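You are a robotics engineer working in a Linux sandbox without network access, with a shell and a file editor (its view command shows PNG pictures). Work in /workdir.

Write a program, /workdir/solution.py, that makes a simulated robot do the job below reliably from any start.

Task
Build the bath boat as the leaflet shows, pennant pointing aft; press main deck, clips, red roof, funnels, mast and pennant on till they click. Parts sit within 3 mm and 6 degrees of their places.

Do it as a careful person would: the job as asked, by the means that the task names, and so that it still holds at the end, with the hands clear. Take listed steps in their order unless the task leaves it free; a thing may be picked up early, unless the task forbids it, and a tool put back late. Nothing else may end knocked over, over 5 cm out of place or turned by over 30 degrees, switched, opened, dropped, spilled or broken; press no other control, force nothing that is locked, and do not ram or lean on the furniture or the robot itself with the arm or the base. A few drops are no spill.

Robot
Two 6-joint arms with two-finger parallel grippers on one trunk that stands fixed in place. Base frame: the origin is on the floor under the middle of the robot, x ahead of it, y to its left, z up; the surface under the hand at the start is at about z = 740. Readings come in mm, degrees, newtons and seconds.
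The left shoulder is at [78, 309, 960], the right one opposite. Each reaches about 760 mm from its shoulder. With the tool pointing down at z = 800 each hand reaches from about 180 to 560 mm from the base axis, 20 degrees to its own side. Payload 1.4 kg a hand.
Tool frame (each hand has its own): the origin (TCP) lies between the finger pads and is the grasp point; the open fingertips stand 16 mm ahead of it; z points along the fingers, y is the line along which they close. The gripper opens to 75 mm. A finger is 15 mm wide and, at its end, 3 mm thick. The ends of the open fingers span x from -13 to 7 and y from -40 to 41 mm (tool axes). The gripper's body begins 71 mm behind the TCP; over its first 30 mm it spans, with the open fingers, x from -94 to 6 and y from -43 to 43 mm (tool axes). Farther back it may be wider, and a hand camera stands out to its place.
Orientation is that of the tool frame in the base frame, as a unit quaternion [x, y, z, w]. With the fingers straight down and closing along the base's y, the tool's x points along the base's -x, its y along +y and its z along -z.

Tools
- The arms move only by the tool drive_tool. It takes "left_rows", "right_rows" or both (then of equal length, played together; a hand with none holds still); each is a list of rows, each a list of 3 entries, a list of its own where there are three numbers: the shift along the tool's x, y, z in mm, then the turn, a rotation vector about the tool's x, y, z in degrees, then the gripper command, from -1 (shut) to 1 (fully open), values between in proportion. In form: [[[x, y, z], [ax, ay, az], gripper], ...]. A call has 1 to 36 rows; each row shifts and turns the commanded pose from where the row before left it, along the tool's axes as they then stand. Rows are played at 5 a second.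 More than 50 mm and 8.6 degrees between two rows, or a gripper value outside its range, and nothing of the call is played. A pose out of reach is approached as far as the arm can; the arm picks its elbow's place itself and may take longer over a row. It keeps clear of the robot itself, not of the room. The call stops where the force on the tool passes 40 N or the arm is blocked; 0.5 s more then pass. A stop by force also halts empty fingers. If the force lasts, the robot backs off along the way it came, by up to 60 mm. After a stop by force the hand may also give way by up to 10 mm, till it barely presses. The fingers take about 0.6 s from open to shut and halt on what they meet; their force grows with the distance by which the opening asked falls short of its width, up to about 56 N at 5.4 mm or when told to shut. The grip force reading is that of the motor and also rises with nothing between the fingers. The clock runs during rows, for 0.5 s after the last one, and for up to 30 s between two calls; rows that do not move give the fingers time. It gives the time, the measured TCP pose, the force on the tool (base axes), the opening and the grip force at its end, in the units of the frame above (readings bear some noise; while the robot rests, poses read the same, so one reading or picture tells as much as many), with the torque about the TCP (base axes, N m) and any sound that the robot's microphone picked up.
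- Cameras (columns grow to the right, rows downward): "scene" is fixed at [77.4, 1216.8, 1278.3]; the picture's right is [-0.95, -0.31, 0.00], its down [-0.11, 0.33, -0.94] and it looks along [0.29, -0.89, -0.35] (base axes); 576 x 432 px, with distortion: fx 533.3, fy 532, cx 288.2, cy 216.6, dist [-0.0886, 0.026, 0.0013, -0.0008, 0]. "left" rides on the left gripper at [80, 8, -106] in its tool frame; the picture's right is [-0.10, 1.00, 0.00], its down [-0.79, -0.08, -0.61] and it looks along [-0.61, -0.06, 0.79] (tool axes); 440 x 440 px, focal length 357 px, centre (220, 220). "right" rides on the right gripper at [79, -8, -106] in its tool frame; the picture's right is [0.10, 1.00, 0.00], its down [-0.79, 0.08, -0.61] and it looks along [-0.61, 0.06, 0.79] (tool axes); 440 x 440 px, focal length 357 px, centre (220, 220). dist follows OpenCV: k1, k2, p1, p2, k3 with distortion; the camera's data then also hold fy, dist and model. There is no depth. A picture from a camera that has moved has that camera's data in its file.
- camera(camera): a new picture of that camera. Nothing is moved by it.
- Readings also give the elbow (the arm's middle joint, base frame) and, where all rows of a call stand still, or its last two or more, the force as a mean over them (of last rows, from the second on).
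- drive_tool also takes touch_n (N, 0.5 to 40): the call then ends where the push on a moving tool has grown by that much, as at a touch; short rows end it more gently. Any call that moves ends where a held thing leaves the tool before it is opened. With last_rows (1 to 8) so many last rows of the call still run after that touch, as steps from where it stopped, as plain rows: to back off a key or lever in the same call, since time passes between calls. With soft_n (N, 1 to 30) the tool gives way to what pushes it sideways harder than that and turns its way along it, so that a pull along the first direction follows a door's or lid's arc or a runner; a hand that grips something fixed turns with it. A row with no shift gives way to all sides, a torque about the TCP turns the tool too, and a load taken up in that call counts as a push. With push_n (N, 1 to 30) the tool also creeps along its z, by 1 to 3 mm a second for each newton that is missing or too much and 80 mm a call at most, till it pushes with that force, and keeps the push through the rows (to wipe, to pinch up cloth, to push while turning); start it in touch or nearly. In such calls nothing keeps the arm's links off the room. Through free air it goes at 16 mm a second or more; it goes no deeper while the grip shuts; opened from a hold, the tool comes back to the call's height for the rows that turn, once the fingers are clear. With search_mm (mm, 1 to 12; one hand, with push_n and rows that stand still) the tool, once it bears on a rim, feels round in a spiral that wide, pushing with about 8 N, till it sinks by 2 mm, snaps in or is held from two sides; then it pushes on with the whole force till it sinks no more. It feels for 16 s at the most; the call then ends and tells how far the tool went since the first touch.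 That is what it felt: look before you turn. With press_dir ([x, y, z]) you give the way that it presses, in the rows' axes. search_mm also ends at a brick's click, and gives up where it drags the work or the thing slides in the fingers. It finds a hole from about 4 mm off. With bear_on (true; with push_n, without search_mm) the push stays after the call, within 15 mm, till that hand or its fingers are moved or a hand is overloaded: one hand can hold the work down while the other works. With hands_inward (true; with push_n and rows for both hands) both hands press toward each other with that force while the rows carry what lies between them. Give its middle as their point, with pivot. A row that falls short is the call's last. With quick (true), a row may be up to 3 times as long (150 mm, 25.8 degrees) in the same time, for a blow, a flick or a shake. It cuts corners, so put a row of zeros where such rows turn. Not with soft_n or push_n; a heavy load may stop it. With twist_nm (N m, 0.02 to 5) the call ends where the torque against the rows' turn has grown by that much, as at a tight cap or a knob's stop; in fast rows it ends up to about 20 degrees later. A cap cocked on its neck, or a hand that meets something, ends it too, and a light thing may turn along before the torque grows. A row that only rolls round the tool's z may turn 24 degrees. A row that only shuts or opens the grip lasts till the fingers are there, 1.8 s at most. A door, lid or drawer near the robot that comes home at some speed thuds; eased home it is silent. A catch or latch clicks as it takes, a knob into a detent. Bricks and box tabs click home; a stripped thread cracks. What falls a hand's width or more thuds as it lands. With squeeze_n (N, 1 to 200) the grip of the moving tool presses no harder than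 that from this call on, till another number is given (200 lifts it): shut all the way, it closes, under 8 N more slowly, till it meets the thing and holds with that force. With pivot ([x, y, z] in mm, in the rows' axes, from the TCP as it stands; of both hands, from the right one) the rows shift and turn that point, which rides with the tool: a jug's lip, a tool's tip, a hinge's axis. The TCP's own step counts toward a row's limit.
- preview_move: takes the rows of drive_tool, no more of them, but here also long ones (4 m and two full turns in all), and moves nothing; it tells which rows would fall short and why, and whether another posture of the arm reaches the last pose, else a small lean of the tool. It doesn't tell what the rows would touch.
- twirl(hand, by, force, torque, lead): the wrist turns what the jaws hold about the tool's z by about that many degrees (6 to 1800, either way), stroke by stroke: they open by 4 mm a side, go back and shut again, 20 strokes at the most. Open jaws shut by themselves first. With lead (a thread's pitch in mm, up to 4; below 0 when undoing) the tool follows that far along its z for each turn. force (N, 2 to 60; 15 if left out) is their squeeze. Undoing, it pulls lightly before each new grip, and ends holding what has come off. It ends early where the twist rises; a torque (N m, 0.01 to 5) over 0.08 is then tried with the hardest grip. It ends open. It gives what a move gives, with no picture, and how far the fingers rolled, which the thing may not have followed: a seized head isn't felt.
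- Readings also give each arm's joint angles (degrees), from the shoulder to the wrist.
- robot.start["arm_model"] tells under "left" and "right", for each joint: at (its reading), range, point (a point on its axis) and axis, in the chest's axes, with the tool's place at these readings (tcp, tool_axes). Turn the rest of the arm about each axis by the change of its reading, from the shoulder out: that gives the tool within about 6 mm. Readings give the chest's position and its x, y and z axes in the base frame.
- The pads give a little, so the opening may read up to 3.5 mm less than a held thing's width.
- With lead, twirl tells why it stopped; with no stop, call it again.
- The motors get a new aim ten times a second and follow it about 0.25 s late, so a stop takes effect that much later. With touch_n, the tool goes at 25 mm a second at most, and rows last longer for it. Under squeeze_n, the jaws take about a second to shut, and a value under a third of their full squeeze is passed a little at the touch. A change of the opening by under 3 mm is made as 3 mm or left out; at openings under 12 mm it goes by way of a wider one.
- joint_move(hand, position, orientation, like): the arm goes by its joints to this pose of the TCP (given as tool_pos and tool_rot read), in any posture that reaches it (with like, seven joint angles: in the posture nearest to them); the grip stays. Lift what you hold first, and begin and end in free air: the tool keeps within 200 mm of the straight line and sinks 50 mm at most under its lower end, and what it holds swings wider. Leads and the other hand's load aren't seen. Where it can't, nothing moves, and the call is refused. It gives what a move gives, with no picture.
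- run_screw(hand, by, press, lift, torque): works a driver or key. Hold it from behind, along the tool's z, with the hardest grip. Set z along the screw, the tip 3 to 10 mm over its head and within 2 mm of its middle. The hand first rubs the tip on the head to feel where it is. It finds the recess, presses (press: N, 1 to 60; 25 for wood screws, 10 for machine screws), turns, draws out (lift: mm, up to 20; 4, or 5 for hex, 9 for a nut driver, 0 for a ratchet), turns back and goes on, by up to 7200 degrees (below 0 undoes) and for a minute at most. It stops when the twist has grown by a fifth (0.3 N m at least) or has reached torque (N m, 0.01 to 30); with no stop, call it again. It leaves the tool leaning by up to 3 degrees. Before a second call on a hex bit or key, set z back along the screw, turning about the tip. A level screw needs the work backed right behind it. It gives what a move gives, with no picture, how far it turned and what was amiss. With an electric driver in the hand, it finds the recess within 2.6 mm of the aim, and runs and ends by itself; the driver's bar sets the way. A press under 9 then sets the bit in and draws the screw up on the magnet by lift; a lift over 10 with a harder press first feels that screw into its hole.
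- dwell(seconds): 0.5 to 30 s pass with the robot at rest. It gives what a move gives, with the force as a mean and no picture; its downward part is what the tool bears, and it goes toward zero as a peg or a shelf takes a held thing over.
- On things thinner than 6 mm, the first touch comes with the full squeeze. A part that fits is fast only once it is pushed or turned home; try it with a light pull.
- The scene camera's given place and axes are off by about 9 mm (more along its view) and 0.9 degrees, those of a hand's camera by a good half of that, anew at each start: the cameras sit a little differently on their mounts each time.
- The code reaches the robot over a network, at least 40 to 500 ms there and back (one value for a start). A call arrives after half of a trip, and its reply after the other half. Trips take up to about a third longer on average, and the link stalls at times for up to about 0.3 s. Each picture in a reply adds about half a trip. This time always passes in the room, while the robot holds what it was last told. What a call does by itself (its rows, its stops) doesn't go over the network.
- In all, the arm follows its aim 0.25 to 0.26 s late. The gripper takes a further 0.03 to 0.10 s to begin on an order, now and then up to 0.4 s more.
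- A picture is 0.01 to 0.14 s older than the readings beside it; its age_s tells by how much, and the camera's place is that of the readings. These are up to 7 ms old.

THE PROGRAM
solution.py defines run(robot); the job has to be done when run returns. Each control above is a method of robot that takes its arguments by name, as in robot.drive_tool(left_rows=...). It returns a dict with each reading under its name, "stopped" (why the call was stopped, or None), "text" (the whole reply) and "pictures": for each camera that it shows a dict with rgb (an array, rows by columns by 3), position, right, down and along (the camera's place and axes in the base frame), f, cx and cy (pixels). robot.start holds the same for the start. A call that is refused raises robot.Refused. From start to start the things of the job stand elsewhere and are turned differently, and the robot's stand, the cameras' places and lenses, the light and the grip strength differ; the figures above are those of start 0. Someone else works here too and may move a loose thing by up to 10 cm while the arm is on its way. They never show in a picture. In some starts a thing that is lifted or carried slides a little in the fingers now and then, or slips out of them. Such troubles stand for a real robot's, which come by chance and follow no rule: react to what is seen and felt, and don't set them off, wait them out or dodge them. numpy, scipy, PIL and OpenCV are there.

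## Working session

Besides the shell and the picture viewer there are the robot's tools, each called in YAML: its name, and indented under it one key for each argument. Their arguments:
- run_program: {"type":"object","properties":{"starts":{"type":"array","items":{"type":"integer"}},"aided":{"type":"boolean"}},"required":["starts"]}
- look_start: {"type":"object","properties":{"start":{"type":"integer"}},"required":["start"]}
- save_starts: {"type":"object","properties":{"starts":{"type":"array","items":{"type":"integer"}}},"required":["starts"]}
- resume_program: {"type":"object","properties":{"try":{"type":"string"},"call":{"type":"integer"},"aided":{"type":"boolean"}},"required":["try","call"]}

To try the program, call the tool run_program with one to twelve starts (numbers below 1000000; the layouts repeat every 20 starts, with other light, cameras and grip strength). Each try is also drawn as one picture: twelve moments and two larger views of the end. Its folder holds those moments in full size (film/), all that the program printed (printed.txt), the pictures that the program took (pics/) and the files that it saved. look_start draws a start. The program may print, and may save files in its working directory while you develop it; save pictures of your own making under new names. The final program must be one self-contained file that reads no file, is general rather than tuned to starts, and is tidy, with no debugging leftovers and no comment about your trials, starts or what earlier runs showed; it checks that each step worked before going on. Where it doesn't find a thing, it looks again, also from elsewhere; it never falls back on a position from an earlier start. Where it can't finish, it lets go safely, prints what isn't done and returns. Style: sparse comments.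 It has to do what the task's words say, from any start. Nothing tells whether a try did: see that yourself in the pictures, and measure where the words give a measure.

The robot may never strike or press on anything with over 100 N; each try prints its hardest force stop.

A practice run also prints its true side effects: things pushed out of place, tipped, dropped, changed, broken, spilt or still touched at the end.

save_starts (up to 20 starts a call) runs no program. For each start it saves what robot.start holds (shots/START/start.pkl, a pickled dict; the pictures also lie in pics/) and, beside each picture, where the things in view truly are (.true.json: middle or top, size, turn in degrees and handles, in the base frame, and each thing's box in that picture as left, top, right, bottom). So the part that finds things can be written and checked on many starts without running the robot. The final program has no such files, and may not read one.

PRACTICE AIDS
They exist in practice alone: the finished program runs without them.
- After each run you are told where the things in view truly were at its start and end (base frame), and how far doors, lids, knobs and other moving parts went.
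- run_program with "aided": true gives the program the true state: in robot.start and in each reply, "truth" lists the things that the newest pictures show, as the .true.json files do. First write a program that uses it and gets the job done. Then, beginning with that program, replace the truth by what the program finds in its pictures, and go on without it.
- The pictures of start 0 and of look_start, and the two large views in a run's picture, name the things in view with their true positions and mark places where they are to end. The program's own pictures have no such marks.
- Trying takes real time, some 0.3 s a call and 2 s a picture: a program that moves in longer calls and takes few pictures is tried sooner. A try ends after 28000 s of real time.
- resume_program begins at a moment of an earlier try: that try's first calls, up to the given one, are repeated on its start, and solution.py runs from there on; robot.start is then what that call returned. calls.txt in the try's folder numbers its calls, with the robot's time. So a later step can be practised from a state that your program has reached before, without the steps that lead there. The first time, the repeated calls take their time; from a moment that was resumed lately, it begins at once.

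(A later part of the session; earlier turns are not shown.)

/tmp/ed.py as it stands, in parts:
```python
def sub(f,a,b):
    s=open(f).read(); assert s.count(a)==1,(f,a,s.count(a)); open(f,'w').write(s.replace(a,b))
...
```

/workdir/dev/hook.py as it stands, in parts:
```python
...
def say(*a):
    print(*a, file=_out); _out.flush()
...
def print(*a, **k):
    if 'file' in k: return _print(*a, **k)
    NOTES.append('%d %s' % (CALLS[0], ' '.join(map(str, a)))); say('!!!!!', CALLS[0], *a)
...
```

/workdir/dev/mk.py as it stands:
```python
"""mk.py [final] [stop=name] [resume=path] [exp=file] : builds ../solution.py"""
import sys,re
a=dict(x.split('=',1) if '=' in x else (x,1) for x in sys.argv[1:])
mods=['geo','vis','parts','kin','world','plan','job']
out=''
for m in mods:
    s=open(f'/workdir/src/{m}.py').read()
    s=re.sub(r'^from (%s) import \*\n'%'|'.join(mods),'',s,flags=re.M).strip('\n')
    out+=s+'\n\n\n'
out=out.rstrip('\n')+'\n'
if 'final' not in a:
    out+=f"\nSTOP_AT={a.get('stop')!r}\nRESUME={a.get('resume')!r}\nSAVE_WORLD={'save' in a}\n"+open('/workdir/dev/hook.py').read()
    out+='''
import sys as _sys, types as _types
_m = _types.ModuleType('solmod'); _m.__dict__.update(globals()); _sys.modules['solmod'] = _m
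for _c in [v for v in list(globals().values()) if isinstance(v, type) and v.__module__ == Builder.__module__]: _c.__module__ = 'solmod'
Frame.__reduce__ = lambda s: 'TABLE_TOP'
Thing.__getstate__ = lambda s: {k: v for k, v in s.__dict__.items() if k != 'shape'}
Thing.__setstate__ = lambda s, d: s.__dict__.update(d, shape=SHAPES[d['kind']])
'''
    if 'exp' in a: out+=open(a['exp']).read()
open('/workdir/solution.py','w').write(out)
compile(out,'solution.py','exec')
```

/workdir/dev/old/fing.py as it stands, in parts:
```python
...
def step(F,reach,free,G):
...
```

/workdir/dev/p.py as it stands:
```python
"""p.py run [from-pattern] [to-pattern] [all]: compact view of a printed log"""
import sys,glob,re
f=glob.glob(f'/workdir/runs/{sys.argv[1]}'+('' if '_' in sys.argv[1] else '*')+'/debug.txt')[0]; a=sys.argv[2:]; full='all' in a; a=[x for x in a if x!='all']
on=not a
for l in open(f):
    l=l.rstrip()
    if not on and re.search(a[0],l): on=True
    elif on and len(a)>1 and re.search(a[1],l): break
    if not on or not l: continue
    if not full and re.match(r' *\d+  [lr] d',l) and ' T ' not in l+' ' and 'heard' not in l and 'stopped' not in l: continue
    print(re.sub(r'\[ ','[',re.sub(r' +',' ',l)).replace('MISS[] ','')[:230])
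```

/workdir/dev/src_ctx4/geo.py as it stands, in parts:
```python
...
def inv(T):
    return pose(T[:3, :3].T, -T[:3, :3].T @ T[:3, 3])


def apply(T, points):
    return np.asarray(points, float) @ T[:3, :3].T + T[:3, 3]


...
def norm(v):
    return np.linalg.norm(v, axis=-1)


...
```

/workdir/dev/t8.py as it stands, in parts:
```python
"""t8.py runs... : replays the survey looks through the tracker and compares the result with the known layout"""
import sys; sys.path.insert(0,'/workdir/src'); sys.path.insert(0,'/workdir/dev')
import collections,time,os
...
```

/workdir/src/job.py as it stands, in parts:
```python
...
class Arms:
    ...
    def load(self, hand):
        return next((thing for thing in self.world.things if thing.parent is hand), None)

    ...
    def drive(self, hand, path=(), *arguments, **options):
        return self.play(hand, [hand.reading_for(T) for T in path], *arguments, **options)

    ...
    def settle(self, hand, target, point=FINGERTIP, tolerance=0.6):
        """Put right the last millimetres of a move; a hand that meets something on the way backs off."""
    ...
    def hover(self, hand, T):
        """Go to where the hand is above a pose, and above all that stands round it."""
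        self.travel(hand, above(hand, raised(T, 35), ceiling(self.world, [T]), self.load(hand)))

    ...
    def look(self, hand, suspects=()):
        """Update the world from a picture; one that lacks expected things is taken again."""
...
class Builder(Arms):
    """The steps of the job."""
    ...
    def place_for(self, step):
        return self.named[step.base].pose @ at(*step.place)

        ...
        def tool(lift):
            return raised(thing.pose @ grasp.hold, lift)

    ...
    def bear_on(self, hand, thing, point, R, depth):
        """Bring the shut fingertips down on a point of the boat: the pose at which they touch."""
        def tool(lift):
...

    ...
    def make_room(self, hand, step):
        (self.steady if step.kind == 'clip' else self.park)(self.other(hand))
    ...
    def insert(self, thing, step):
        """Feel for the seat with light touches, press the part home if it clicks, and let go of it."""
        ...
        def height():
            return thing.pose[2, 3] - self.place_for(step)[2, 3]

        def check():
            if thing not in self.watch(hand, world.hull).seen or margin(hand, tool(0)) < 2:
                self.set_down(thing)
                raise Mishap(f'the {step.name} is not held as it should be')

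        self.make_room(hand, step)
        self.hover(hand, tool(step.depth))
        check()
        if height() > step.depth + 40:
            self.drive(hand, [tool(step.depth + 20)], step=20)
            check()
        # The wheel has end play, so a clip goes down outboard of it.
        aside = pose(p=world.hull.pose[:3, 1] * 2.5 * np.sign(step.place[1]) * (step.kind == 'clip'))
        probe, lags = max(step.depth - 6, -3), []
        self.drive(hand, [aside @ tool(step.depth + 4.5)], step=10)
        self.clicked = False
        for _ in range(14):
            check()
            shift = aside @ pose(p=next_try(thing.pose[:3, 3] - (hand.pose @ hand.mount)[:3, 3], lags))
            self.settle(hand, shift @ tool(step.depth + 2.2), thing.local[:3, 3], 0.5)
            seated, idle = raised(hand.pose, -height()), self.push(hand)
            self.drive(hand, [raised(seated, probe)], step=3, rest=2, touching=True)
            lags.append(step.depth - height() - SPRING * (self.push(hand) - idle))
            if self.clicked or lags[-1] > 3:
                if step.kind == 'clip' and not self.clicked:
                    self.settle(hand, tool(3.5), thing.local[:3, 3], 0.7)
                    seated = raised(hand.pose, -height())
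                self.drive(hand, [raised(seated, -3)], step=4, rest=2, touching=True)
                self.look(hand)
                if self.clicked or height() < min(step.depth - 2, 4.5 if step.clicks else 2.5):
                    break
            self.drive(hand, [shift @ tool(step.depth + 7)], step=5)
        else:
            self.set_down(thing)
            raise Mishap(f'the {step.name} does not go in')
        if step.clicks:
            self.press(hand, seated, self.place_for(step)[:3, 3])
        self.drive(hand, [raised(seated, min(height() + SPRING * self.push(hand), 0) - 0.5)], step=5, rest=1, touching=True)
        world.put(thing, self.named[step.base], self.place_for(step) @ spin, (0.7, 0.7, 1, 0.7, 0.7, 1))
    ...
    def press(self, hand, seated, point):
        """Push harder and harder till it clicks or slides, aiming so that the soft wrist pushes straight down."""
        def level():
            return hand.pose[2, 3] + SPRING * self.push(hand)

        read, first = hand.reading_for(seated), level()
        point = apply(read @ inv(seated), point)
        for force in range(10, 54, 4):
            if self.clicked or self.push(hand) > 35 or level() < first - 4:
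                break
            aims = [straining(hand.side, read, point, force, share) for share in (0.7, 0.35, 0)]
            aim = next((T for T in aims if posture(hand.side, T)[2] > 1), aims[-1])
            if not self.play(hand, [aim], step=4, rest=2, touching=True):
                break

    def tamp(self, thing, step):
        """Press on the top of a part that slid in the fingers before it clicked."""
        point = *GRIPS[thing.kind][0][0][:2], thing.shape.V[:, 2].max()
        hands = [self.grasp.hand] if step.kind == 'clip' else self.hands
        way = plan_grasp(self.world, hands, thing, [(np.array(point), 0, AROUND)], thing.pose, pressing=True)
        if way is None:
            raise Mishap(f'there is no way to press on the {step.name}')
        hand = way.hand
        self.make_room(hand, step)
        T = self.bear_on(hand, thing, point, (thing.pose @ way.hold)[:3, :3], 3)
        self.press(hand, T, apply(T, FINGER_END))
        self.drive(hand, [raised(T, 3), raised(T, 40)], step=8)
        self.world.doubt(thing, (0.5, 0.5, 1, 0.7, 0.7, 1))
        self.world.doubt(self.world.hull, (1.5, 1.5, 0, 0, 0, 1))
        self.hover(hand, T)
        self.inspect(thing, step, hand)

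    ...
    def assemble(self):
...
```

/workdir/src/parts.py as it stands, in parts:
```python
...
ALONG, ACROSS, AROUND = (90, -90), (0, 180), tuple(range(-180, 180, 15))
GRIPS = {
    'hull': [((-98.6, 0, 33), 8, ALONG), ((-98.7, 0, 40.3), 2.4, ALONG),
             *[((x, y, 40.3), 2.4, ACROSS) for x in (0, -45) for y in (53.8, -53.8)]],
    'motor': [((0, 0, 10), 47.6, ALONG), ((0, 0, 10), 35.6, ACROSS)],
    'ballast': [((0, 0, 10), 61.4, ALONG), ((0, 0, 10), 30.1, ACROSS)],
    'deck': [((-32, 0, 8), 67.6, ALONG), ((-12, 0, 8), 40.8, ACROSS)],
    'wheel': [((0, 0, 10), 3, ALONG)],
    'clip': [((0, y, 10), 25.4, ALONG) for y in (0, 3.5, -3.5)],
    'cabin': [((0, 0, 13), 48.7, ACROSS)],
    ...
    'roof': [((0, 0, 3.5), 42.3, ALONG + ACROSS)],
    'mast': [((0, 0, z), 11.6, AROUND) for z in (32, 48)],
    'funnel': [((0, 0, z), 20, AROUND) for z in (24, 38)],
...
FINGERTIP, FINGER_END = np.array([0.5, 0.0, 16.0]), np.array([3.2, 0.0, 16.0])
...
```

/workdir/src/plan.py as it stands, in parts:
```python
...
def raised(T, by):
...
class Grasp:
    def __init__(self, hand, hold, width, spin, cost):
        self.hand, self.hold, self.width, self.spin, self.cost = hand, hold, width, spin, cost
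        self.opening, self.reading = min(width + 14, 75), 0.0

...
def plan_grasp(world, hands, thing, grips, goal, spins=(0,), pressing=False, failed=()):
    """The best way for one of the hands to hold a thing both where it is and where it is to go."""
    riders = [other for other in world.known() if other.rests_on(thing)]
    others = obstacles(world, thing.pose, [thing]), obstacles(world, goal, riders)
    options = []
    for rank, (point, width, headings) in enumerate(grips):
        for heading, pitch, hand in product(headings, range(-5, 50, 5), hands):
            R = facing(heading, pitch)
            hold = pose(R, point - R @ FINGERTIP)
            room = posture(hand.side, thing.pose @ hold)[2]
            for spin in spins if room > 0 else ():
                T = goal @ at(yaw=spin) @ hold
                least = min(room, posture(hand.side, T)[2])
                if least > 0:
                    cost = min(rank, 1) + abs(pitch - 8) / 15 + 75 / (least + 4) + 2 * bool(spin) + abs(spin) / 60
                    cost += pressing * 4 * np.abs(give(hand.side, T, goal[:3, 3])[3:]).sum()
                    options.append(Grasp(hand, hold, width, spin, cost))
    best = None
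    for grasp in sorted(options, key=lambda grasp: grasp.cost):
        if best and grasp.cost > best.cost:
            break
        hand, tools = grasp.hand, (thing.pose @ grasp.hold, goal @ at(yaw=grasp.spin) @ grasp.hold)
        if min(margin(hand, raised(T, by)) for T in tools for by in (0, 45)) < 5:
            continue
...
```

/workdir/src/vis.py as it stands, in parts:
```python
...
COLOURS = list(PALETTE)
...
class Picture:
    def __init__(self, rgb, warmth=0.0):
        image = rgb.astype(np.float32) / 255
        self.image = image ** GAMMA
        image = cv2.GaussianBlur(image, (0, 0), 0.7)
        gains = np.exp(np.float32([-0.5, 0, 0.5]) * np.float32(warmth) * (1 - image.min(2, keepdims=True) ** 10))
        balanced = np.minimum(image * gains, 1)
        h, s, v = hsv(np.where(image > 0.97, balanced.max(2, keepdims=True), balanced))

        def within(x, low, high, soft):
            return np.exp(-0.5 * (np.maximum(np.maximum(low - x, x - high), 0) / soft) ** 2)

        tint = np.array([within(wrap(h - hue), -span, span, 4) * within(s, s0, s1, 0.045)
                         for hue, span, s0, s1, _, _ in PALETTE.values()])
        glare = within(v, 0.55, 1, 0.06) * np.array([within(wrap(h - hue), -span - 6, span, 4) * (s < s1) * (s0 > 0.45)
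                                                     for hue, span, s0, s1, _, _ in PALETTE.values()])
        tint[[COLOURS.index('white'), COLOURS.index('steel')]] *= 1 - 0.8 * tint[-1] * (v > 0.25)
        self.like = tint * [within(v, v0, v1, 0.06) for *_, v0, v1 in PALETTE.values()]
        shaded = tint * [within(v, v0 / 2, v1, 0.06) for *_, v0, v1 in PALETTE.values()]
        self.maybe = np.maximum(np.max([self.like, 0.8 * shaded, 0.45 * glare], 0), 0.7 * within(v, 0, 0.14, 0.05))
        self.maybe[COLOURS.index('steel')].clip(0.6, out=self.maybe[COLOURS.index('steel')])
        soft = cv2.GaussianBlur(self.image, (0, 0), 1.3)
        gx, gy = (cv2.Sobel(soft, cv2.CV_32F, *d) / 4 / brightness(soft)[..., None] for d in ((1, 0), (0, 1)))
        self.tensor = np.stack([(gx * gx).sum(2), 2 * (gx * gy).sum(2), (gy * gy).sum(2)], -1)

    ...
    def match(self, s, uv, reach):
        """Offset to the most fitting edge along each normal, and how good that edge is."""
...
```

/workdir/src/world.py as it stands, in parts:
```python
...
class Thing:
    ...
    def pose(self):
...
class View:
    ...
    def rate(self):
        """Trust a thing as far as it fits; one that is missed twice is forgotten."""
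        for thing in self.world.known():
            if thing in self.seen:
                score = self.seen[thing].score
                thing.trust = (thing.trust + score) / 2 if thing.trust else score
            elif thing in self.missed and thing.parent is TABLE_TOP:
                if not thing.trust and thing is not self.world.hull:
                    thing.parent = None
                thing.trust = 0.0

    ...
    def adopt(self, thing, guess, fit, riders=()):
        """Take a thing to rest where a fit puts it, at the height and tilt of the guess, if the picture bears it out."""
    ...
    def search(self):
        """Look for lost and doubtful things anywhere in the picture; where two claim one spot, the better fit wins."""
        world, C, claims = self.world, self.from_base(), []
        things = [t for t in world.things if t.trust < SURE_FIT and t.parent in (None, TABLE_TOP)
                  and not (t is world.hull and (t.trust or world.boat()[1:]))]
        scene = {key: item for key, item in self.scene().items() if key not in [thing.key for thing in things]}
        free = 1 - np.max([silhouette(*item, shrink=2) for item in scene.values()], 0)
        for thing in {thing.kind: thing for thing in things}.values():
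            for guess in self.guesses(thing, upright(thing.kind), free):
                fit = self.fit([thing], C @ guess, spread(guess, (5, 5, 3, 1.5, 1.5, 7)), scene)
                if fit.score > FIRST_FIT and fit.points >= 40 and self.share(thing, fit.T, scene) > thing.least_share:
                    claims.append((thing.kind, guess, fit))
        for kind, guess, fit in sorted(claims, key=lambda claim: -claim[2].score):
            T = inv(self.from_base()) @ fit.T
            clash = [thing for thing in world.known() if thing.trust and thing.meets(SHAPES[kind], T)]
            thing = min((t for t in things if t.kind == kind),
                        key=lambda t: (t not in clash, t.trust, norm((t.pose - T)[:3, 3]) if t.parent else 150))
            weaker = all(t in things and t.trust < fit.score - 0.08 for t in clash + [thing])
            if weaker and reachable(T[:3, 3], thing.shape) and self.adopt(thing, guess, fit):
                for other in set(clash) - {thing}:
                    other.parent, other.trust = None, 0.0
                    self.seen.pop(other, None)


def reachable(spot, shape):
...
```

View /tmp/m1.png

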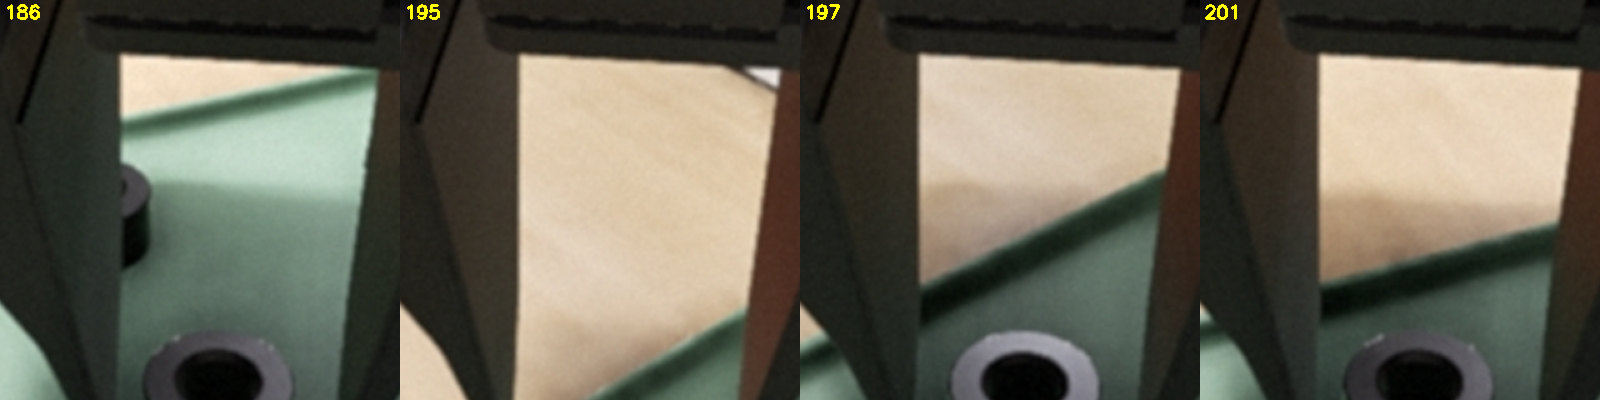

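```bash
cd /workdir; cat > dev/tc.py <<'E'
"""tc.py runs : per clicking part: force at the click, or slides"""
import sys,glob,re,collections
R=collections.defaultdict(list)
for r in sys.argv[1:]:
  for f in sorted(glob.glob(f'/workdir/runs/{r}*/debug.txt')):
    name=None; fmax=0; tamp=False; n=0
    for l in open(f):
        m=re.match(r'===== (.*) call',l)
        if m: name=m.group(1); fmax=0; tamp=False; n=0; continue
        m=re.search(r'F\[ *(-?\d+) +(-?\d+) +(-?\d+)\] o([\d.]+) T',l)
        if m and name:
            F=int(m.group(3)); shut=float(m.group(4))<0.5
            if 'snap' in l: R[name.split()[-1]].append(('t' if shut else '')+str(max(F,fmax))); name=None; continue
            if not shut or n: fmax=max(fmax,F)
            if fmax>20 and F<15 and not shut: R[name.split()[-1]].append('(%d)'%fmax); fmax=0; n=1
        if '!!!!!' in l and name and 'sit' in l: R[name.split()[-1]].append('X')
for k,v in R.items(): print(k,' '.join(v))
E
python3 dev/tc.py 020 021 022 023 024 025 026 027
```

```text
deck 13 22 14 21 13 16 13 17 19 23 20 12 16 13 17 12 19
clip 24 (36) (37) (40) (37) (38) (40) 20 17 25 18 15 13 (33) X (32) X 24 16 17 25 (26) X (37) X 24 t35 25 29 22 21 (29) 21 24 23 22 (28) X (35) X 20 (36) t23 18 23
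roof 19 25 24 16 21 18 20 16 17 20 20 20
mast 23 25 18 16 22 19 21 16 13 18 (26) X 25
funnel 24 16 22 15 14 22 28 19 20 15 20 (25) X 28 27 18 14 11 17 11 15 24 22 21
pennant 9 (24) (23) (22) 9 11 11 13 9 10 11
```

```bash
cd /workdir; cp -r src dev/src_ctx5
python3 - <<'E'
import sys; sys.path.insert(0,'/workdir/dev')
from ed import *
sub('job','''                if step.kind == 'clip' and not self.clicked:
                    self.settle(hand, tool(3.5), thing.local[:3, 3], 0.7)
                    seated = raised(hand.pose, -height())
                self.drive(hand, [raised(seated, -3)], step=4, rest=2, touching=True)
                self.look(hand)
                if self.clicked or height() < min(step.depth - 2, 4.5 if step.clicks else 2.5):
''','''                seated = centre() if step.kind == 'clip' and not self.clicked else lean_on(seated)
                if self.clicked or height() < min(step.depth - 2, 4.5 if step.clicks else 2.5):
''')
sub('job','''        self.make_room(hand, step)
        self.hover(hand, tool(step.depth))
''','''        def lean_on(seated):
            self.drive(hand, [raised(seated, -3)], step=4, rest=2, touching=True)
            self.look(hand)
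            return seated

        def centre():
            """Slide a clip along its slot to the middle, where it can click."""
            for tries_left in (2, 1, 0):
                self.settle(hand, tool(2.6), thing.local[:3, 3], 0.7)
                seated = lean_on(raised(hand.pose, -height()))
                if self.clicked or not tries_left or abs((inv(self.place_for(step)) @ thing.pose)[1, 3]) < 0.95:
                    return seated
                self.drive(hand, [raised(seated, 2.6)], step=3, rest=1)

        self.make_room(hand, step)
        self.hover(hand, tool(step.depth))
''')
sub('job','level() < first - 4:','level() < first - 6.5:')
sub('job','''        point = *GRIPS[thing.kind][0][0][:2], thing.shape.V[:, 2].max()
        hands = [self.grasp.hand] if step.kind == 'clip' else self.hands
        way = plan_grasp(self.world, hands, thing, [(np.array(point), 0, AROUND)], thing.pose, pressing=True)
''','''        top = thing.shape.V[:, 2].max()
        spots = [(np.array([x, y / 2, top]), 0, AROUND) for (x, y, _), _, _ in GRIPS[thing.kind][:3]]
        hands = [self.grasp.hand] if step.kind == 'clip' else self.hands
        way = plan_grasp(self.world, hands, thing, spots, thing.pose, pressing=True)
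''')
sub('job',"T = self.bear_on(hand, thing, point, (thing.pose @ way.hold)[:3, :3], 3)","T = self.bear_on(hand, thing, apply(way.hold, FINGER_END), (thing.pose @ way.hold)[:3, :3], 3)")
sub('plan',"hold = pose(R, point - R @ FINGERTIP)","hold = pose(R, point - R @ (FINGERTIP if width else FINGER_END))")
sub('plan',"self.opening, self.reading = min(width + 14, 75), 0.0","self.opening, self.reading = min(width + 14, 75) if width else 0, 0.0")
sub('parts',"'clip': [((0, y, 10), 25.4, ALONG) for y in (0, 3.5, -3.5)],","'clip': [((0, y, z), 25.4, ALONG) for z, y in ((10, 0), (10, 3.5), (10, -3.5), (12.5, 5), (12.5, -5))],")
sub('parts',"'mast': [((0, 0, z), 11.6, AROUND) for z in (32, 48)],","'mast': [((0, 0, z), 11.6, AROUND) for z in (15.5, 32, 48)],")
sub('world',"thing.trust = (thing.trust + score) / 2 if thing.trust else score","thing.trust = max((thing.trust + score) / 2, thing.trust - 0.04) if thing.trust else score")
sub('world',"""            if weaker and reachable(T[:3, 3], thing.shape) and self.adopt(thing, guess, fit):""","""            cradle = (norm(world.stands - apply(T, thing.shape.centre)) < 10).any()
            if weaker and not cradle and reachable(T[:3, 3], thing.shape) and self.adopt(thing, guess, fit):""")
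sub('vis',"""        self.maybe[COLOURS.index('steel')].clip(0.6, out=self.maybe[COLOURS.index('steel')])
""","""        for shiny, least in ('steel', 0.6), ('black', 0.6 * within(s, 0, 0.2, 0.045)):
            self.maybe[COLOURS.index(shiny)] = np.maximum(self.maybe[COLOURS.index(shiny)], least)
""")
E
cat dev/ed.py; export OMP_NUM_THREADS=1 OPENBLAS_NUM_THREADS=1; time python3 dev/t8.py 015 016 022 | tail -12
```

```text
def sub(f,a,b):
    s=open(f).read(); assert s.count(a)==1,(f,a,s.count(a)); open(f,'w').write(s.replace(a,b))
def between(f,a,b,new):
    s=open(f).read(); assert s.count(a)==1 and s.count(b)==1,(s.count(a),s.count(b)); open(f,'w').write(s[:s.index(a)]+new+s[s.index(b):])
clip           ok  40 (min 0.61 p50 0.79) miss  2 16_5 16_5 FALSE 16_5 0.66 [484. 323.] -87
deck           ok  20 (min 0.71 p50 0.88) miss  1 16_5
motor          ok  20 (min 0.76 p50 0.83) miss  1 16_5
wheel          ok  20 (min 0.63 p50 0.70) miss  1 16_5 FALSE 16_5 0.51 [410. 275.] -90
miss 5 false 2 ok 436 cpu/run 14, misses of trusted 0.29 err p50/90/max [4.1 7.  9.7] trust 0.820Traceback (most recent call last):
  File "<stdin>", line 3, in <module>
  File "/workdir/dev/ed.py", line 2, in sub
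    s=open(f).read(); assert s.count(a)==1,(f,a,s.count(a)); open(f,'w').write(s.replace(a,b))
      ~~~~^^^
FileNotFoundError: [Errno 2] No such file or directory: 'job'

real	2m33.688s
user	4m52.419s
sys	0m3.350s
```

```bash
cd /workdir; cat > dev/ed.py <<'E'
def _p(f): return f if '/' in f or '.' in f else f'/workdir/src/{f}.py'
def sub(f,a,b):
    f=_p(f); s=open(f).read(); assert s.count(a)==1,(f,a,s.count(a)); open(f,'w').write(s.replace(a,b))
def between(f,a,b,new):
    f=_p(f); s=open(f).read(); assert s.count(a)==1 and s.count(b)==1,(s.count(a),s.count(b)); open(f,'w').write(s[:s.index(a)]+new+s[s.index(b):])
E
python3 - <<'E'
import sys; sys.path.insert(0,'/workdir/dev')
from ed import *
sub('job','''                if step.kind == 'clip' and not self.clicked:
                    self.settle(hand, tool(3.5), thing.local[:3, 3], 0.7)
                    seated = raised(hand.pose, -height())
                self.drive(hand, [raised(seated, -3)], step=4, rest=2, touching=True)
                self.look(hand)
                if self.clicked or height() < min(step.depth - 2, 4.5 if step.clicks else 2.5):
''','''                seated = centre() if step.kind == 'clip' and not self.clicked else lean_on(seated)
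                if self.clicked or height() < min(step.depth - 2, 4.5 if step.clicks else 2.5):
''')
sub('job','''        self.make_room(hand, step)
        self.hover(hand, tool(step.depth))
''','''        def lean_on(seated):
            self.drive(hand, [raised(seated, -3)], step=4, rest=2, touching=True)
            self.look(hand)
            return seated

        def centre():
            """Slide a clip along its slot to the middle, where it can click."""
            for tries_left in (2, 1, 0):
                self.settle(hand, tool(2.6), thing.local[:3, 3], 0.7)
                seated = lean_on(raised(hand.pose, -height()))
                if self.clicked or not tries_left or abs((inv(self.place_for(step)) @ thing.pose)[1, 3]) < 0.95:
                    return seated
                self.drive(hand, [raised(seated, 2.6)], step=3, rest=1)

        self.make_room(hand, step)
        self.hover(hand, tool(step.depth))
''')
sub('job','level() < first - 4:','level() < first - 6.5:')
sub('job','''        point = *GRIPS[thing.kind][0][0][:2], thing.shape.V[:, 2].max()
        hands = [self.grasp.hand] if step.kind == 'clip' else self.hands
        way = plan_grasp(self.world, hands, thing, [(np.array(point), 0, AROUND)], thing.pose, pressing=True)
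''','''        top = thing.shape.V[:, 2].max()
        spots = [(np.array([x, y / 2, top]), 0, AROUND) for (x, y, _), _, _ in GRIPS[thing.kind][:3]]
        hands = [self.grasp.hand] if step.kind == 'clip' else self.hands
        way = plan_grasp(self.world, hands, thing, spots, thing.pose, pressing=True)
''')
sub('job',"T = self.bear_on(hand, thing, point, (thing.pose @ way.hold)[:3, :3], 3)","T = self.bear_on(hand, thing, apply(way.hold, FINGER_END), (thing.pose @ way.hold)[:3, :3], 3)")
sub('plan',"hold = pose(R, point - R @ FINGERTIP)","hold = pose(R, point - R @ (FINGERTIP if width else FINGER_END))")
sub('plan',"self.opening, self.reading = min(width + 14, 75), 0.0","self.opening, self.reading = min(width + 14, 75) if width else 0, 0.0")
sub('parts',"'clip': [((0, y, 10), 25.4, ALONG) for y in (0, 3.5, -3.5)],","'clip': [((0, y, z), 25.4, ALONG) for z, y in ((10, 0), (10, 3.5), (10, -3.5), (12.5, 5), (12.5, -5))],")
sub('parts',"'mast': [((0, 0, z), 11.6, AROUND) for z in (32, 48)],","'mast': [((0, 0, z), 11.6, AROUND) for z in (15.5, 32, 48)],")
sub('world',"thing.trust = (thing.trust + score) / 2 if thing.trust else score","thing.trust = max((thing.trust + score) / 2, thing.trust - 0.04) if thing.trust else score")
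sub('world',"""            if weaker and reachable(T[:3, 3], thing.shape) and self.adopt(thing, guess, fit):""","""            cradle = (norm(world.stands - apply(T, thing.shape.centre)) < 10).any()
            if weaker and not cradle and reachable(T[:3, 3], thing.shape) and self.adopt(thing, guess, fit):""")
sub('vis',"""        self.maybe[COLOURS.index('steel')].clip(0.6, out=self.maybe[COLOURS.index('steel')])
""","""        for shiny, least in ('steel', 0.6), ('black', 0.6 * within(s, 0, 0.2, 0.045)):
            self.maybe[COLOURS.index(shiny)] = np.maximum(self.maybe[COLOURS.index(shiny)], least)
""")
E
export OMP_NUM_THREADS=1 OPENBLAS_NUM_THREADS=1; time python3 dev/t8.py 015 016 022 | tail -12; cat dev/berth.py | head -40
```

```text
clip           ok  40 (min 0.72 p50 0.85) miss  2 16_5 16_5 FALSE 16_5 0.67 [483. 323.] -86 FALSE 16_5 0.66 [484. 378.] -94
deck           ok  20 (min 0.73 p50 0.88) miss  1 16_5
motor          ok  20 (min 0.76 p50 0.83) miss  1 16_5
wheel          ok  20 (min 0.62 p50 0.70) miss  1 16_5 FALSE 16_5 0.51 [410. 275.] -90
miss 5 false 3 ok 436 cpu/run 14, misses of trusted 0.29 err p50/90/max [4.1 6.7 9.7] trust 0.832
"""berth.py x,y,yaw ... : planner costs for all steps on the nominal layout"""
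import sys; sys.path.insert(0,'/workdir/src'); sys.path.insert(0,'/workdir/dev')
from plan import *
from t8 import NOM
import time
np.set_printoptions(precision=0,suppress=True,linewidth=200)
def fresh(H,dx=0,dy=0):
    W=World()
    for h in W.hands.values():
        s=1 if h.side=='left' else -1
        h.mount=pose(Rotation.from_matrix(np.c_[[-.1*s,1,0],[-.79,-.08*s,-.61],[-.61,-.06*s,.79]]).as_matrix(),(80,8*s,-106))
    W.put(W.hull,TABLE_TOP,H,LOOSE); W.hull.trust=1
    for k,x,y in NOM:
        t=next(t for t in W.things if t.kind==k and not t.parent); W.put(t,TABLE_TOP,at(x+dx,y+dy,STAND_HEIGHT.get(k,TRAY),-90),LOOSE); t.trust=1
    return W
def one(a):
    x,y,yaw,dx,dy=a; W=fresh(at(x,y,TABLE,yaw),dx,dy); named={'hull':W.hull}; out=[]
    for st,t in zip(STEPS,W.things[1:]):
        goal=named[st.base].pose@at(*st.place); spins=(0,) if st.kind in SYMMETRY or 'sailor' in st.kind else (0,30,-30,60,-60)
        g=plan_grasp(W,W.hands.values(),t,GRIPS[t.kind],goal,spins,st.clicks)
        out.append((st.name,g and (g.cost,g.hand.side[0],round(180-tilt_of(g.hold)),round(yaw_of((goal@at(yaw=g.spin)@g.hold)[:3,:3]@DOWN)),g.spin,g.gap,min(margin(g.hand,T@g.hold) for T in (t.pose,goal@at(yaw=g.spin))),25*give(g.hand.side,goal@at(yaw=g.spin)@g.hold,goal[:3,3])[3:])))
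        W.put(t,named[st.base],goal,LOOSE); named[st.name]=t
    return out
if __name__=='__main__':
    from multiprocessing import Pool
    A=[(list(map(float,a.split(',')))+[0,0])[:5] for a in sys.argv[1:] if a!='v']
    for a,out in zip(A,Pool(2).map(one,A)):
        print(a,'total %.1f'%sum(g[0] if g else 20 for _,g in out),' '.join('%s:%s'%(n.replace('starboard ','s').replace('port ','p')[:5],'%.0f'%g[0] if g else 'NONE') for n,g in out))
        if 'v' in sys.argv:
            for n,g in out: print('   %-17s'%n,g and 'cost %.1f %s pitch %d yaw %d spin %d gap %.1f margin %.0f give %s'%g)
real	2m35.045s
user	4m56.610s
sys	0m3.563s
```

```bash
cd /workdir; export OMP_NUM_THREADS=1 OPENBLAS_NUM_THREADS=1; python3 dev/berth.py 355,45,-90 v; python3 dev/mk.py stop=cabin resume=/workdir/runs/027_start15/ck_156.pkl
```

```text
[355.0, 45.0, -90.0, 0, 0] total 96.1 motor:4 balla:4 deck:5 wheel:1 pclip:5 sclip:4 cabin:7 sun d:5 life :6 wheel:6 roof:8 orang:3 green:5 blue :5 mast:3 pfunn:6 sfunn:5 penna:4 pcrow:4 scrow:4
   motor             cost 3.7 l pitch 5 yaw 0 spin 0 gap 2.3 margin 53 give [-2. -2.  0.]
   ballast           cost 3.9 l pitch 5 yaw 0 spin 0 gap 2.4 margin 46 give [-2. -2.  0.]
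   deck              cost 5.4 l pitch 25 yaw 0 spin 0 gap 6.1 margin 26 give [9. 0. 2.]
   wheel             cost 1.5 l pitch 10 yaw 0 spin 0 gap 15.9 margin 53 give [ 0. -1.  0.]
   port clip         cost 5.0 l pitch 10 yaw 0 spin 0 gap 2.6 margin 40 give [-1. -1.  0.]
   starboard clip    cost 4.5 l pitch 5 yaw 0 spin 0 gap 5.3 margin 28 give [-2. -1.  0.]
   cabin             cost 6.8 l pitch 5 yaw -90 spin 0 gap 2.2 margin 16 give [-6.  5.  0.]
   sun deck          cost 5.2 r pitch 30 yaw 0 spin 0 gap 3.8 margin 27 give [ 9. -4. -1.]
   life ring         cost 5.8 r pitch 10 yaw -30 spin 0 gap 1.3 margin 22 give [ 0.  1. -0.]
   wheelhouse        cost 6.1 r pitch 30 yaw 0 spin 0 gap 1.7 margin 33 give [ 7. -5.  0.]
   roof              cost 8.3 r pitch 30 yaw 0 spin 0 gap 1.2 margin 33 give [ 7. -5.  0.]
   orange sailor     cost 3.4 r pitch 0 yaw -30 spin 0 gap 4.1 margin 40 give [-2.  5.  0.]
   green sailor      cost 5.2 r pitch 20 yaw 60 spin 0 gap 1.3 margin 42 give [6. 0. 0.]
   blue sailor       cost 4.5 r pitch 10 yaw 75 spin 0 gap 2.4 margin 29 give [ 0. -0. -0.]
   mast              cost 3.5 r pitch 15 yaw 0 spin 0 gap 4.3 margin 44 give [ 2. -0.  0.]
   port funnel       cost 6.2 r pitch 30 yaw 75 spin 0 gap 6.9 margin 41 give [9. 4. 0.]
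   starboard funnel  cost 4.6 r pitch 20 yaw 60 spin 0 gap 7.3 margin 38 give [6. 1. 0.]
   pennant           cost 4.2 r pitch 10 yaw 75 spin 0 gap 2.3 margin 39 give [ 0. -1. -0.]
   port crown        cost 4.3 r pitch 10 yaw 60 spin 0 gap 2.2 margin 36 give [ 0. -0. -0.]
   starboard crown   cost 4.1 r pitch 10 yaw 45 spin 0 gap 2.2 margin 42 give [ 0.  0. -0.]
```

resume_program:
  try: "027_start15"
  call: 156

```text
start 15: the program ran to its end; ended at 293 s after 75 calls; force stops 0; side effects: bb deck is still touched; picture: runs/028_start15/film.png
truly, at the start (base frame, mm): boat hull middle [526.0, 52.0, 762.0], turned -93.0 degrees; ballast weight middle [422.0, 447.0, 755.0], turned -90.0 degrees; clockwork motor middle [422.0, 362.0, 757.0], turned -90.0 degrees; paddle wheel middle [449.0, 269.0, 775.0], turned -90.0 degrees; saloon cabin middle [499.0, 447.0, 760.0], turned -90.0 degrees; sun deck middle [644.0, -173.0, 757.0], turned -90.0 degrees; wheelhouse middle [645.0, -268.0, 758.0], turned -90.0 degrees; life ring middle [570.0, -343.0, 749.0], turned -90.0 degrees; funnel crown middle [494.0, -153.0, 752.0], turned -90.0 degrees; funnel crown middle [494.0, -213.0, 752.0], turned -90.0 degrees; blue sailor middle [422.0, -334.0, 767.0], turned -90.0 degrees; green sailor middle [422.0, -164.0, 767.0], turned -90.0 degrees; orange sailor middle [422.0, -249.0, 767.0], turned -90.0 degrees; boat deck middle [626.0, 360.0, 755.0], turned -90.0 degrees; axle clip middle [529.0, 382.0, 756.0], turned -90.0 degrees; axle clip middle [529.0, 322.0, 756.0], turned -90.0 degrees
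truly, at the end (base frame, mm): boat hull middle [362.0, 44.0, 762.0], turned -90.0 degrees; paddle wheel middle [361.0, 171.0, 770.0], turned -90.0 degrees; saloon cabin middle [499.0, 446.0, 760.0], turned -90.0 degrees; sun deck middle [644.0, -173.0, 757.0], turned -90.0 degrees; wheelhouse middle [645.0, -268.0, 758.0], turned -90.0 degrees; funnel crown middle [494.0, -153.0, 752.0], turned -90.0 degrees; funnel crown middle [494.0, -213.0, 752.0], turned -90.0 degrees; green sailor middle [422.0, -164.0, 767.0], turned -90.0 degrees; boat deck middle [362.0, 23.0, 785.0], turned -90.0 degrees; axle clip middle [401.0, 172.0, 784.0], turned -89.0 degrees; axle clip middle [321.0, 171.0, 784.0], turned -90.0 degrees; funnel middle [570.0, -153.0, 778.0], turned -90.0 degrees; funnel middle [570.0, -213.0, 778.0], turned -90.0 degrees; mast middle [570.0, -278.0, 786.0], turned -90.0 degrees; funnel tray middle [534.0, -248.0, 747.0], turned -90.0 degrees; deck tray middle [534.0, 361.0, 763.0], turned -90.0 degrees

named 7 calls 231 looks 18 real 115 cpu 11
```

```bash
cd /workdir; python3 dev/p.py 028_start15 '===== port clip' '===== cabin' all | grep -E 'rel|grasp|PLACED|own|!!!' | cut -c1-150 | grep -vE 'rel \[[-0-9. ]+ [-0-9.]+ [0-9][0-9]\.' 
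cat > dev/exp_tamp.py <<'E'

def experiment(b):
    real = Builder.press
    def weak(self, hand, seated, point):
        if self.load(hand) and self.load(hand).kind != 'mast':
            say('   SKIP PRESS'); return
        real(self, hand, seated, point)
    Builder.press = weak
    b.assemble()
E
python3 dev/mk.py "stop=port crown" resume=/workdir/runs/027_start8/ck_524.pkl exp=dev/exp_tamp.py
```

```text
 grasp clip 6 left yaw 0 pitch 10 spin 0 at [0. 5. 12.5] gap 2.7 cost 5.0 thing [525.6 384.7 746.9] -90.3 tilt 0 0.9s
 169 LOOK#4 r hull:64 deck:74 funne:93 sun:93 green:73 crown:91 funne:95 0.7s
 181 l d[-0.3 -0.9 -6.1] e[-0.4 -1.1 1.4] F[-1 1 1] o25.1 T rel [0.6 2.1 3.9 0.3 -0. 0.2]
 182 l d[-0.9 -0.7 -0.3] e[0.6 -1.2 0.6] F[2 0 -1] o25.1 rel [1.3 1.6 3.6 1. -0. 0.6]
 183 l d[-1.3 0.7 -0.1] e[-0.3 -0.6 0.9] F[-3 1 0] o25.1 rel [0.3 -0.3 3.6 -0.2 0.4 0.1]
 184 l d[-0. -0.1 -3.5] e[-0. -0.1 3.1] F[1 0 10] o25.1 T rel [0.4 -0.2 0. 0.1 0.3 0. ] {'heard': 'snap'}
 185 LOOK#7 l clip:90 hull:66 deck:63 wheel:85 rel [-0.1 0.2 0.7 0.2 0.1 0.4] 1.0s
 186 l d[0.3 -0.3 0.4] e[1. 0. 1.7] F[0 0 7] o25.1 T rel [0.2 0.6 1. 0.2 0.3 0.3]
 190 LOOK#8 l hull:74 deck:64 wheel:82 clip:87 clip:64 own[0.1 0.2 0.2 -0.2 0. 0.1] 0.6s
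 PLACED port clip [0.1 0.2 0.2 -0.2 0. 0.1] click True hull [359.6 45.4 740.3] -89.8
 grasp clip 5 left yaw 0 pitch 5 spin 0 at [0. -5. 12.5] gap 5.0 cost 4.3 thing [525.9 324. 746.7] -90.1 tilt 1 0.2s
 204 LOOK#13 r hull:67 deck:76 funne:94 sun:96 green:77 crown:94 funne:98 0.7s
 216 l d[-0.2 1.1 -8.1] e[-0.3 1. 0.7] F[0 0 1] o25.1 T rel [-0.9 -2. 3.2 0.3 -0.3 0.1]
 217 l d[0.5 0.4 -0.9] e[-0.9 1. -0.5] F[-2 -1 2] o25.1 rel [-1.3 -1.5 2.3 0.3 -0.3 0.2]
 218 l d[1.2 -0.7 0.4] e[0.1 0.2 0.2] F[-2 1 1] o25.1 rel [-0.6 -0.3 2.7 0.3 -0.3 0.2]
 219 l d[-0.7 -0.2 -1.4] e[-0.7 -0.2 4.3] F[-1 0 14] o25.1 T rel [-0.5 -1.1 1.3 0. -0.2 0.1]
 220 LOOK#16 l clip:83 hull:71 deck:72 wheel:55 clip:89 rel [0.4 0.4 1.7 0. -0.5 -0.2] 0.6s
 221 l d[-0.4 -0. -0.2] e[0.5 -3.6 4.8] F[1 -1 16] o25.1 T rel [0.3 0.1 1.6 0.2 -0.3 -0.1]
 222 l d[-0. 0.3 -0.3] e[0.7 -4.4 5.8] F[0 0 19] o25.1 T rel [-0.1 0. 1.3 0.1 -0.1 -0.1]
 223 l d[0.3 0.9 -0.4] e[1.3 -4.6 6.6] F[0 0 22] o25.1 T rel [-1. 0.2 0.8 -0.2 0.1 -0.1]
 224 l d[-1.1 1.1 -0.6] e[0.5 -4.7 7.2] F[1 0 25] o25.1 T rel [-2.1 -0.7 0.2 0.1 0.1 0. ]
 225 l d[-0.3 -0.2 -0.2] e[0.4 -5.9 8.3] F[-1 0 25] o25.1 T rel [-2. -1.1 -0. -0.1 0.2 0. ]
 226 l d[-0.6 0.8 -1.4] e[0.1 -6.2 8.1] F[-1 -2 26] o25.1 T rel [-2.8 -1.7 -1.5 -0.2 0.3 0.2] {'heard': 'snap'}
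 227 l d[2. -1.4 2.4] e[0.4 0.3 1.6] F[-3 0 6] o25.1 T rel [-1.2 0.4 1. 0. -0.2 0.1]
 231 LOOK#17 l hull:68 deck:73 wheel:60 clip:79 clip:88 own[0. 0.4 0.4 0.1 0. -0.1] 0.7s
 PLACED starboard clip [0. 0.4 0.4 0.1 0. -0.1] click True hull [359.6 45.4 740.4] -89.6
```

resume_program:
  try: "027_start8"
  call: 524

```text
start 8: the program ran to its end; ended at 872 s after 160 calls; force stops 0; side effects: none; picture: runs/029_start8/film.png
truly, at the start (base frame, mm): boat hull middle [532.0, 67.0, 762.0], turned -85.0 degrees; ballast weight middle [423.0, 450.0, 755.0], turned -90.0 degrees; clockwork motor middle [423.0, 365.0, 757.0], turned -90.0 degrees; paddle wheel middle [450.0, 272.0, 775.0], turned -90.0 degrees; saloon cabin middle [500.0, 450.0, 760.0], turned -90.0 degrees; sun deck middle [645.0, -170.0, 757.0], turned -90.0 degrees; wheelhouse middle [645.0, -265.0, 758.0], turned -90.0 degrees; life ring middle [570.0, -340.0, 749.0], turned -90.0 degrees; funnel crown middle [495.0, -150.0, 752.0], turned -90.0 degrees; funnel crown middle [495.0, -210.0, 752.0], turned -90.0 degrees; blue sailor middle [423.0, -330.0, 767.0], turned -90.0 degrees; green sailor middle [423.0, -160.0, 767.0], turned -90.0 degrees; orange sailor middle [423.0, -245.0, 767.0], turned -90.0 degrees; boat deck middle [627.0, 363.0, 755.0], turned -90.0 degrees; axle clip middle [530.0, 385.0, 756.0], turned -90.0 degrees; axle clip middle [530.0, 325.0, 756.0], turned -90.0 degrees
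truly, at the end (base frame, mm): boat hull middle [361.0, 49.0, 762.0], turned -89.0 degrees; ballast weight middle [362.0, 15.0, 755.0], turned -90.0 degrees; clockwork motor middle [360.0, 103.0, 757.0], turned -89.0 degrees; paddle wheel middle [361.0, 176.0, 770.0], turned -89.0 degrees; saloon cabin middle [362.0, 59.0, 794.0], turned -89.0 degrees; sun deck middle [362.0, 59.0, 816.0], turned -89.0 degrees; wheelhouse middle [362.0, 38.0, 829.0], turned -90.0 degrees; life ring middle [362.0, 80.0, 820.0], turned -90.0 degrees; funnel crown middle [495.0, -150.0, 752.0], turned -90.0 degrees; funnel crown middle [495.0, -210.0, 752.0], turned -90.0 degrees; blue sailor middle [332.0, 125.0, 801.0], turned -90.0 degrees; green sailor middle [389.0, 125.0, 801.0], turned -89.0 degrees; orange sailor middle [363.0, -37.0, 801.0], turned -90.0 degrees; boat deck middle [362.0, 28.0, 785.0], turned -89.0 degrees; axle clip middle [320.0, 176.0, 784.0], turned -90.0 degrees; axle clip middle [400.0, 177.0, 784.0], turned -88.0 degrees
535 slip mast [-0.2  0.  -1.5 -0.  -2.8  0. ]
named 19 calls 684 looks 41 real 266 cpu 37
```

```bash
cd /workdir; python3 dev/p.py 029_start8 | sed -E 's/LOOK#([0-9]+)\+? ([lr]) .* (rel|own)/LOOK#\1 \2 \3/' | grep -vE 'rel \[[-0-9. ]+ [-0-9.]+ [0-9][0-9]\.' | grep -E ' T |own|grasp|PLACED|SKIP|!!!' | cut -c1-150
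```

```text
 grasp mast 15 right yaw 0 pitch 15 spin 0 at [0. 0. 15.5] gap 4.3 cost 3.3 thing [564.1 -276.8 744.5] -90.1 tilt 0 1.4s
 531 LOOK#2 r funne:80 mast:83 crown:71 0.3s
 535 LOOK#3 r mast:81 funne:84 crown:96 slip[-0.2 0. -1.5 -0. -2.8 0. ] 0.3s
 537 LOOK#4 r mast:80 hull:86 deck:80 cabin:40 wheel:61 roof:61 orang:76 funne:92 funne:87 crown:94 crown:95 0.9s
 543 r d[0.1 1.1 -8.7] e[-0.1 1.4 0.3] F[0 0 1] o11.0 T rel [-1.2 0.2 4.3 0. 0.1 0.1]
 544 r d[-0.5 -0.1 -3.7] e[-0.4 1.1 3.6] F[0 0 11] o11.0 T rel [-1.1 -0.2 0.6 0. 0.1 0.1]
 546 r d[-0.5 -0.1 -0.8] e[4. 4. 5.6] F[-1 -1 13] o11.0 T rel [-0. -0. 0.7 -0.1 0.3 0.2]
 547 r d[-0.2 0.3 -0.4] e[5.4 5.9 7.1] F[-1 -1 16] o11.0 T rel [-0.2 -0.3 0.3 -0.1 0.1 0.1]
 548 r d[-0. -0.8 -0.4] e[7. 6.7 8.5] F[-1 -1 21] o11.0 T rel [0.6 -0.3 -0.1 -0.1 -0.1 0.1]
 549 r d[-0.5 -0.3 -1.3] e[8.2 8. 9. ] F[-1 0 22] o11.0 T rel [0.9 -0.9 -1.5 -0.2 -0.2 0.1] {'heard': 'snap'}
 550 r d[0.9 1.2 2.1] e[-0.1 0.6 1.2] F[-1 -1 6] o11.0 T rel [-0.2 -0. 0.6 -0.2 -0.2 0.1]
 555 LOOK#8 r own[-0.1 0.1 -0. 0.5 -0. -0. ] 0.9s
 PLACED mast [-0.1 0.1 -0. 0.5 -0. -0. ] click True hull [355.8 48.1 742.6] -89.6
 grasp funnel 17 right yaw -60 pitch 10 spin 0 at [0. 0. 24.] gap 5.8 cost 4.1 thing [564.2 -211.8 744.2] -90.0 tilt 0 0.9s
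 557 LOOK#9 r funne:88 funne:79 crown:78 penna:85 0.3s
 560 LOOK#10 r funne:83 funne:85 crown:77 0.2s
 567 LOOK#11 r funne:85 funne:83 crown:79 penna:83 slip[-1.8 0. 0.1 0.1 -0.2 -0. ] 0.3s
 576 r d[0.7 -1.5 -6.9] e[0.6 -1.5 1.1] F[0 0 1] o18.8 T rel [1.2 0.4 6.1 -0.1 0.1 -0.1]
 577 r d[0.3 -0.1 -6. ] e[0.9 -1.5 3.2] F[1 3 8] o18.8 T rel [1.1 0.7 0.2 -0.2 0.2 -0. ]
 SKIP PRESS
 579 r d[-0.3 0.2 0.5] e[0.4 -0.9 1.8] F[-1 0 5] o18.8 T rel [0.3 0.3 1.3 -0.2 0.5 0.1]
 584 LOOK#16 r own[0.3 0.1 0.5 -0. 0.1 -0. ] 0.5s
 grasp funnel 17 right yaw 60 pitch 10 spin 0 at [-2.3 1.3 65.9] gap 14.7 cost 2.3 thing [384.6 -6. 781. ] -89.7 tilt 1 0.2s
 599 r d[2.2 1.9 -1.1] e[5.3 3.5 13.3] F[1 1 22] o0.0 T {'heard': 'snap'}
 602 LOOK#19 r own[-0.2 -0.2 0.7 0.4 0.6 -0. ] 1.2s
 PLACED port funnel [-0.2 -0.2 0.7 0.4 0.6 -0. ] click True hull [354.8 49. 742.7] -89.4
 grasp funnel 16 right yaw 60 pitch 20 spin 0 at [0. 0. 38.] gap 6.7 cost 4.7 thing [564.5 -151.6 744.2] -90.0 tilt 0 0.7s
 604 LOOK#20 r funne:85 crown:78 0.3s
 607 LOOK#21 r funne:80 crown:81 0.3s
 612 LOOK#22 r funne:82 crown:74 0.3s
 624 r d[0.7 1. -7.5] e[0.5 1. 0.2] F[0 0 1] o18.8 T rel [-0.6 0.6 5.1 0. 0.3 0.1]
 625 r d[0.3 -0.1 -4.3] e[0.9 0.9 3.9] F[0 0 8] o18.8 T rel [-0.5 1. 0.8 -0. 0.3 -0. ]
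 SKIP PRESS
 627 r d[0.5 0.4 0.6] e[1.1 1.2 2.3] F[-2 -1 3] o18.8 T rel [-1.1 1.4 1.8 0.5 0.6 0. ]
 631 LOOK#27 r own[-0.3 0.3 0.7 0.2 0.2 -0. ] 1.0s
 grasp funnel 16 right yaw 60 pitch 10 spin 0 at [-2.3 1.3 65.9] gap 12.2 cost 2.0 thing [328.8 -5.9 782. ] -89.7 tilt 1 0.3s
 642 r d[1.7 2.1 -1.1] e[5.4 5.3 11.6] F[0 1 22] o0.0 T {'heard': 'snap'}
 645 LOOK#30 r own[-0. 0.1 0.7 0.5 0.5 -0. ] 1.2s
 PLACED starboard funnel [-0. 0.1 0.7 0.5 0.5 -0. ] click True hull [355.2 49.2 742.7] -89.5
 grasp pennant 18 right yaw 75 pitch 10 spin 0 at [0. 0. 4.] gap 2.3 cost 4.3 thing [488.6 -321.8 744.6] -90.0 tilt 0 0.1s
 647 LOOK#31 r penna:87 crown:93 crown:91 0.3s
 650 LOOK#32 r penna:73 crown:92 0.3s
 664 r d[0.3 0.7 -8.3] e[0.2 0.7 0.3] F[1 1 1] o12.7 T rel [-1. 1. 6.9 0.6 0.7 -0.2]
 665 r d[-0. 0.2 -6.9] e[0.2 1. 3. ] F[2 1 8] o12.7 T rel [-1.3 1. 0. 0.6 0.8 -0.2]
 SKIP PRESS
 667 r d[0.9 0.3 0.6] e[0.6 1. 1.1] F[-1 0 4] o12.7 T rel [-1.6 1.5 0.6 0.6 1.1 -0.3]
 671 LOOK#37 r own[-0.5 0.2 0.7 -0. 0.3 -1. ] 1.0s
 grasp pennant 18 right yaw 43 pitch 10 spin 0 at [-1.9 1.9 20.8] gap 7.7 cost 2.1 thing [357.4 -70.2 851.2] -91.6 tilt 1 0.1s
 673 LOOK#38 r hull:75 deck:59 sun:55 cabin:55 roof:78 wheel:73 wheel:62 penna:79 funne:84 mast:77 funne:79 orang:76 blue:75 life:42 crown:92 clip:86 
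 675 LOOK#39 r hull:74 deck:62 sun:54 cabin:44 roof:75 wheel:49 wheel:79 penna:86 funne:81 mast:82 funne:84 orang:78 blue:71 green:76 crown:97 clip:86
 681 r d[1.1 -0.1 -1. ] e[4.4 3.4 6.8] F[0 0 14] o0.0 T {'heard': 'snap'}
 684 LOOK#40 r own[-0.2 0.1 0.7 0.2 0.6 -0.8] 1.3s
 PLACED pennant [-0.2 0.1 0.7 0.2 0.6 -0.8] click True hull [355.8 47.8 742.7] -89.6
```

```bash
cd /workdir; python3 - <<'E'
import sys; sys.path.insert(0,'/workdir/dev')
from ed import *
sub('plan',"cost = min(rank, 1) + abs(pitch - 8) / 15 + 75 / (least + 4) + 2 * bool(spin) + abs(spin) / 60\n","cost = min(rank, 1) + 3 * (rank > 2) + abs(pitch - 8) / 15 + 75 / (least + 4)\n                    cost += 2 * bool(spin) + abs(spin) / 60\n")
E
python3 dev/mk.py
```

```text
(no output)
```

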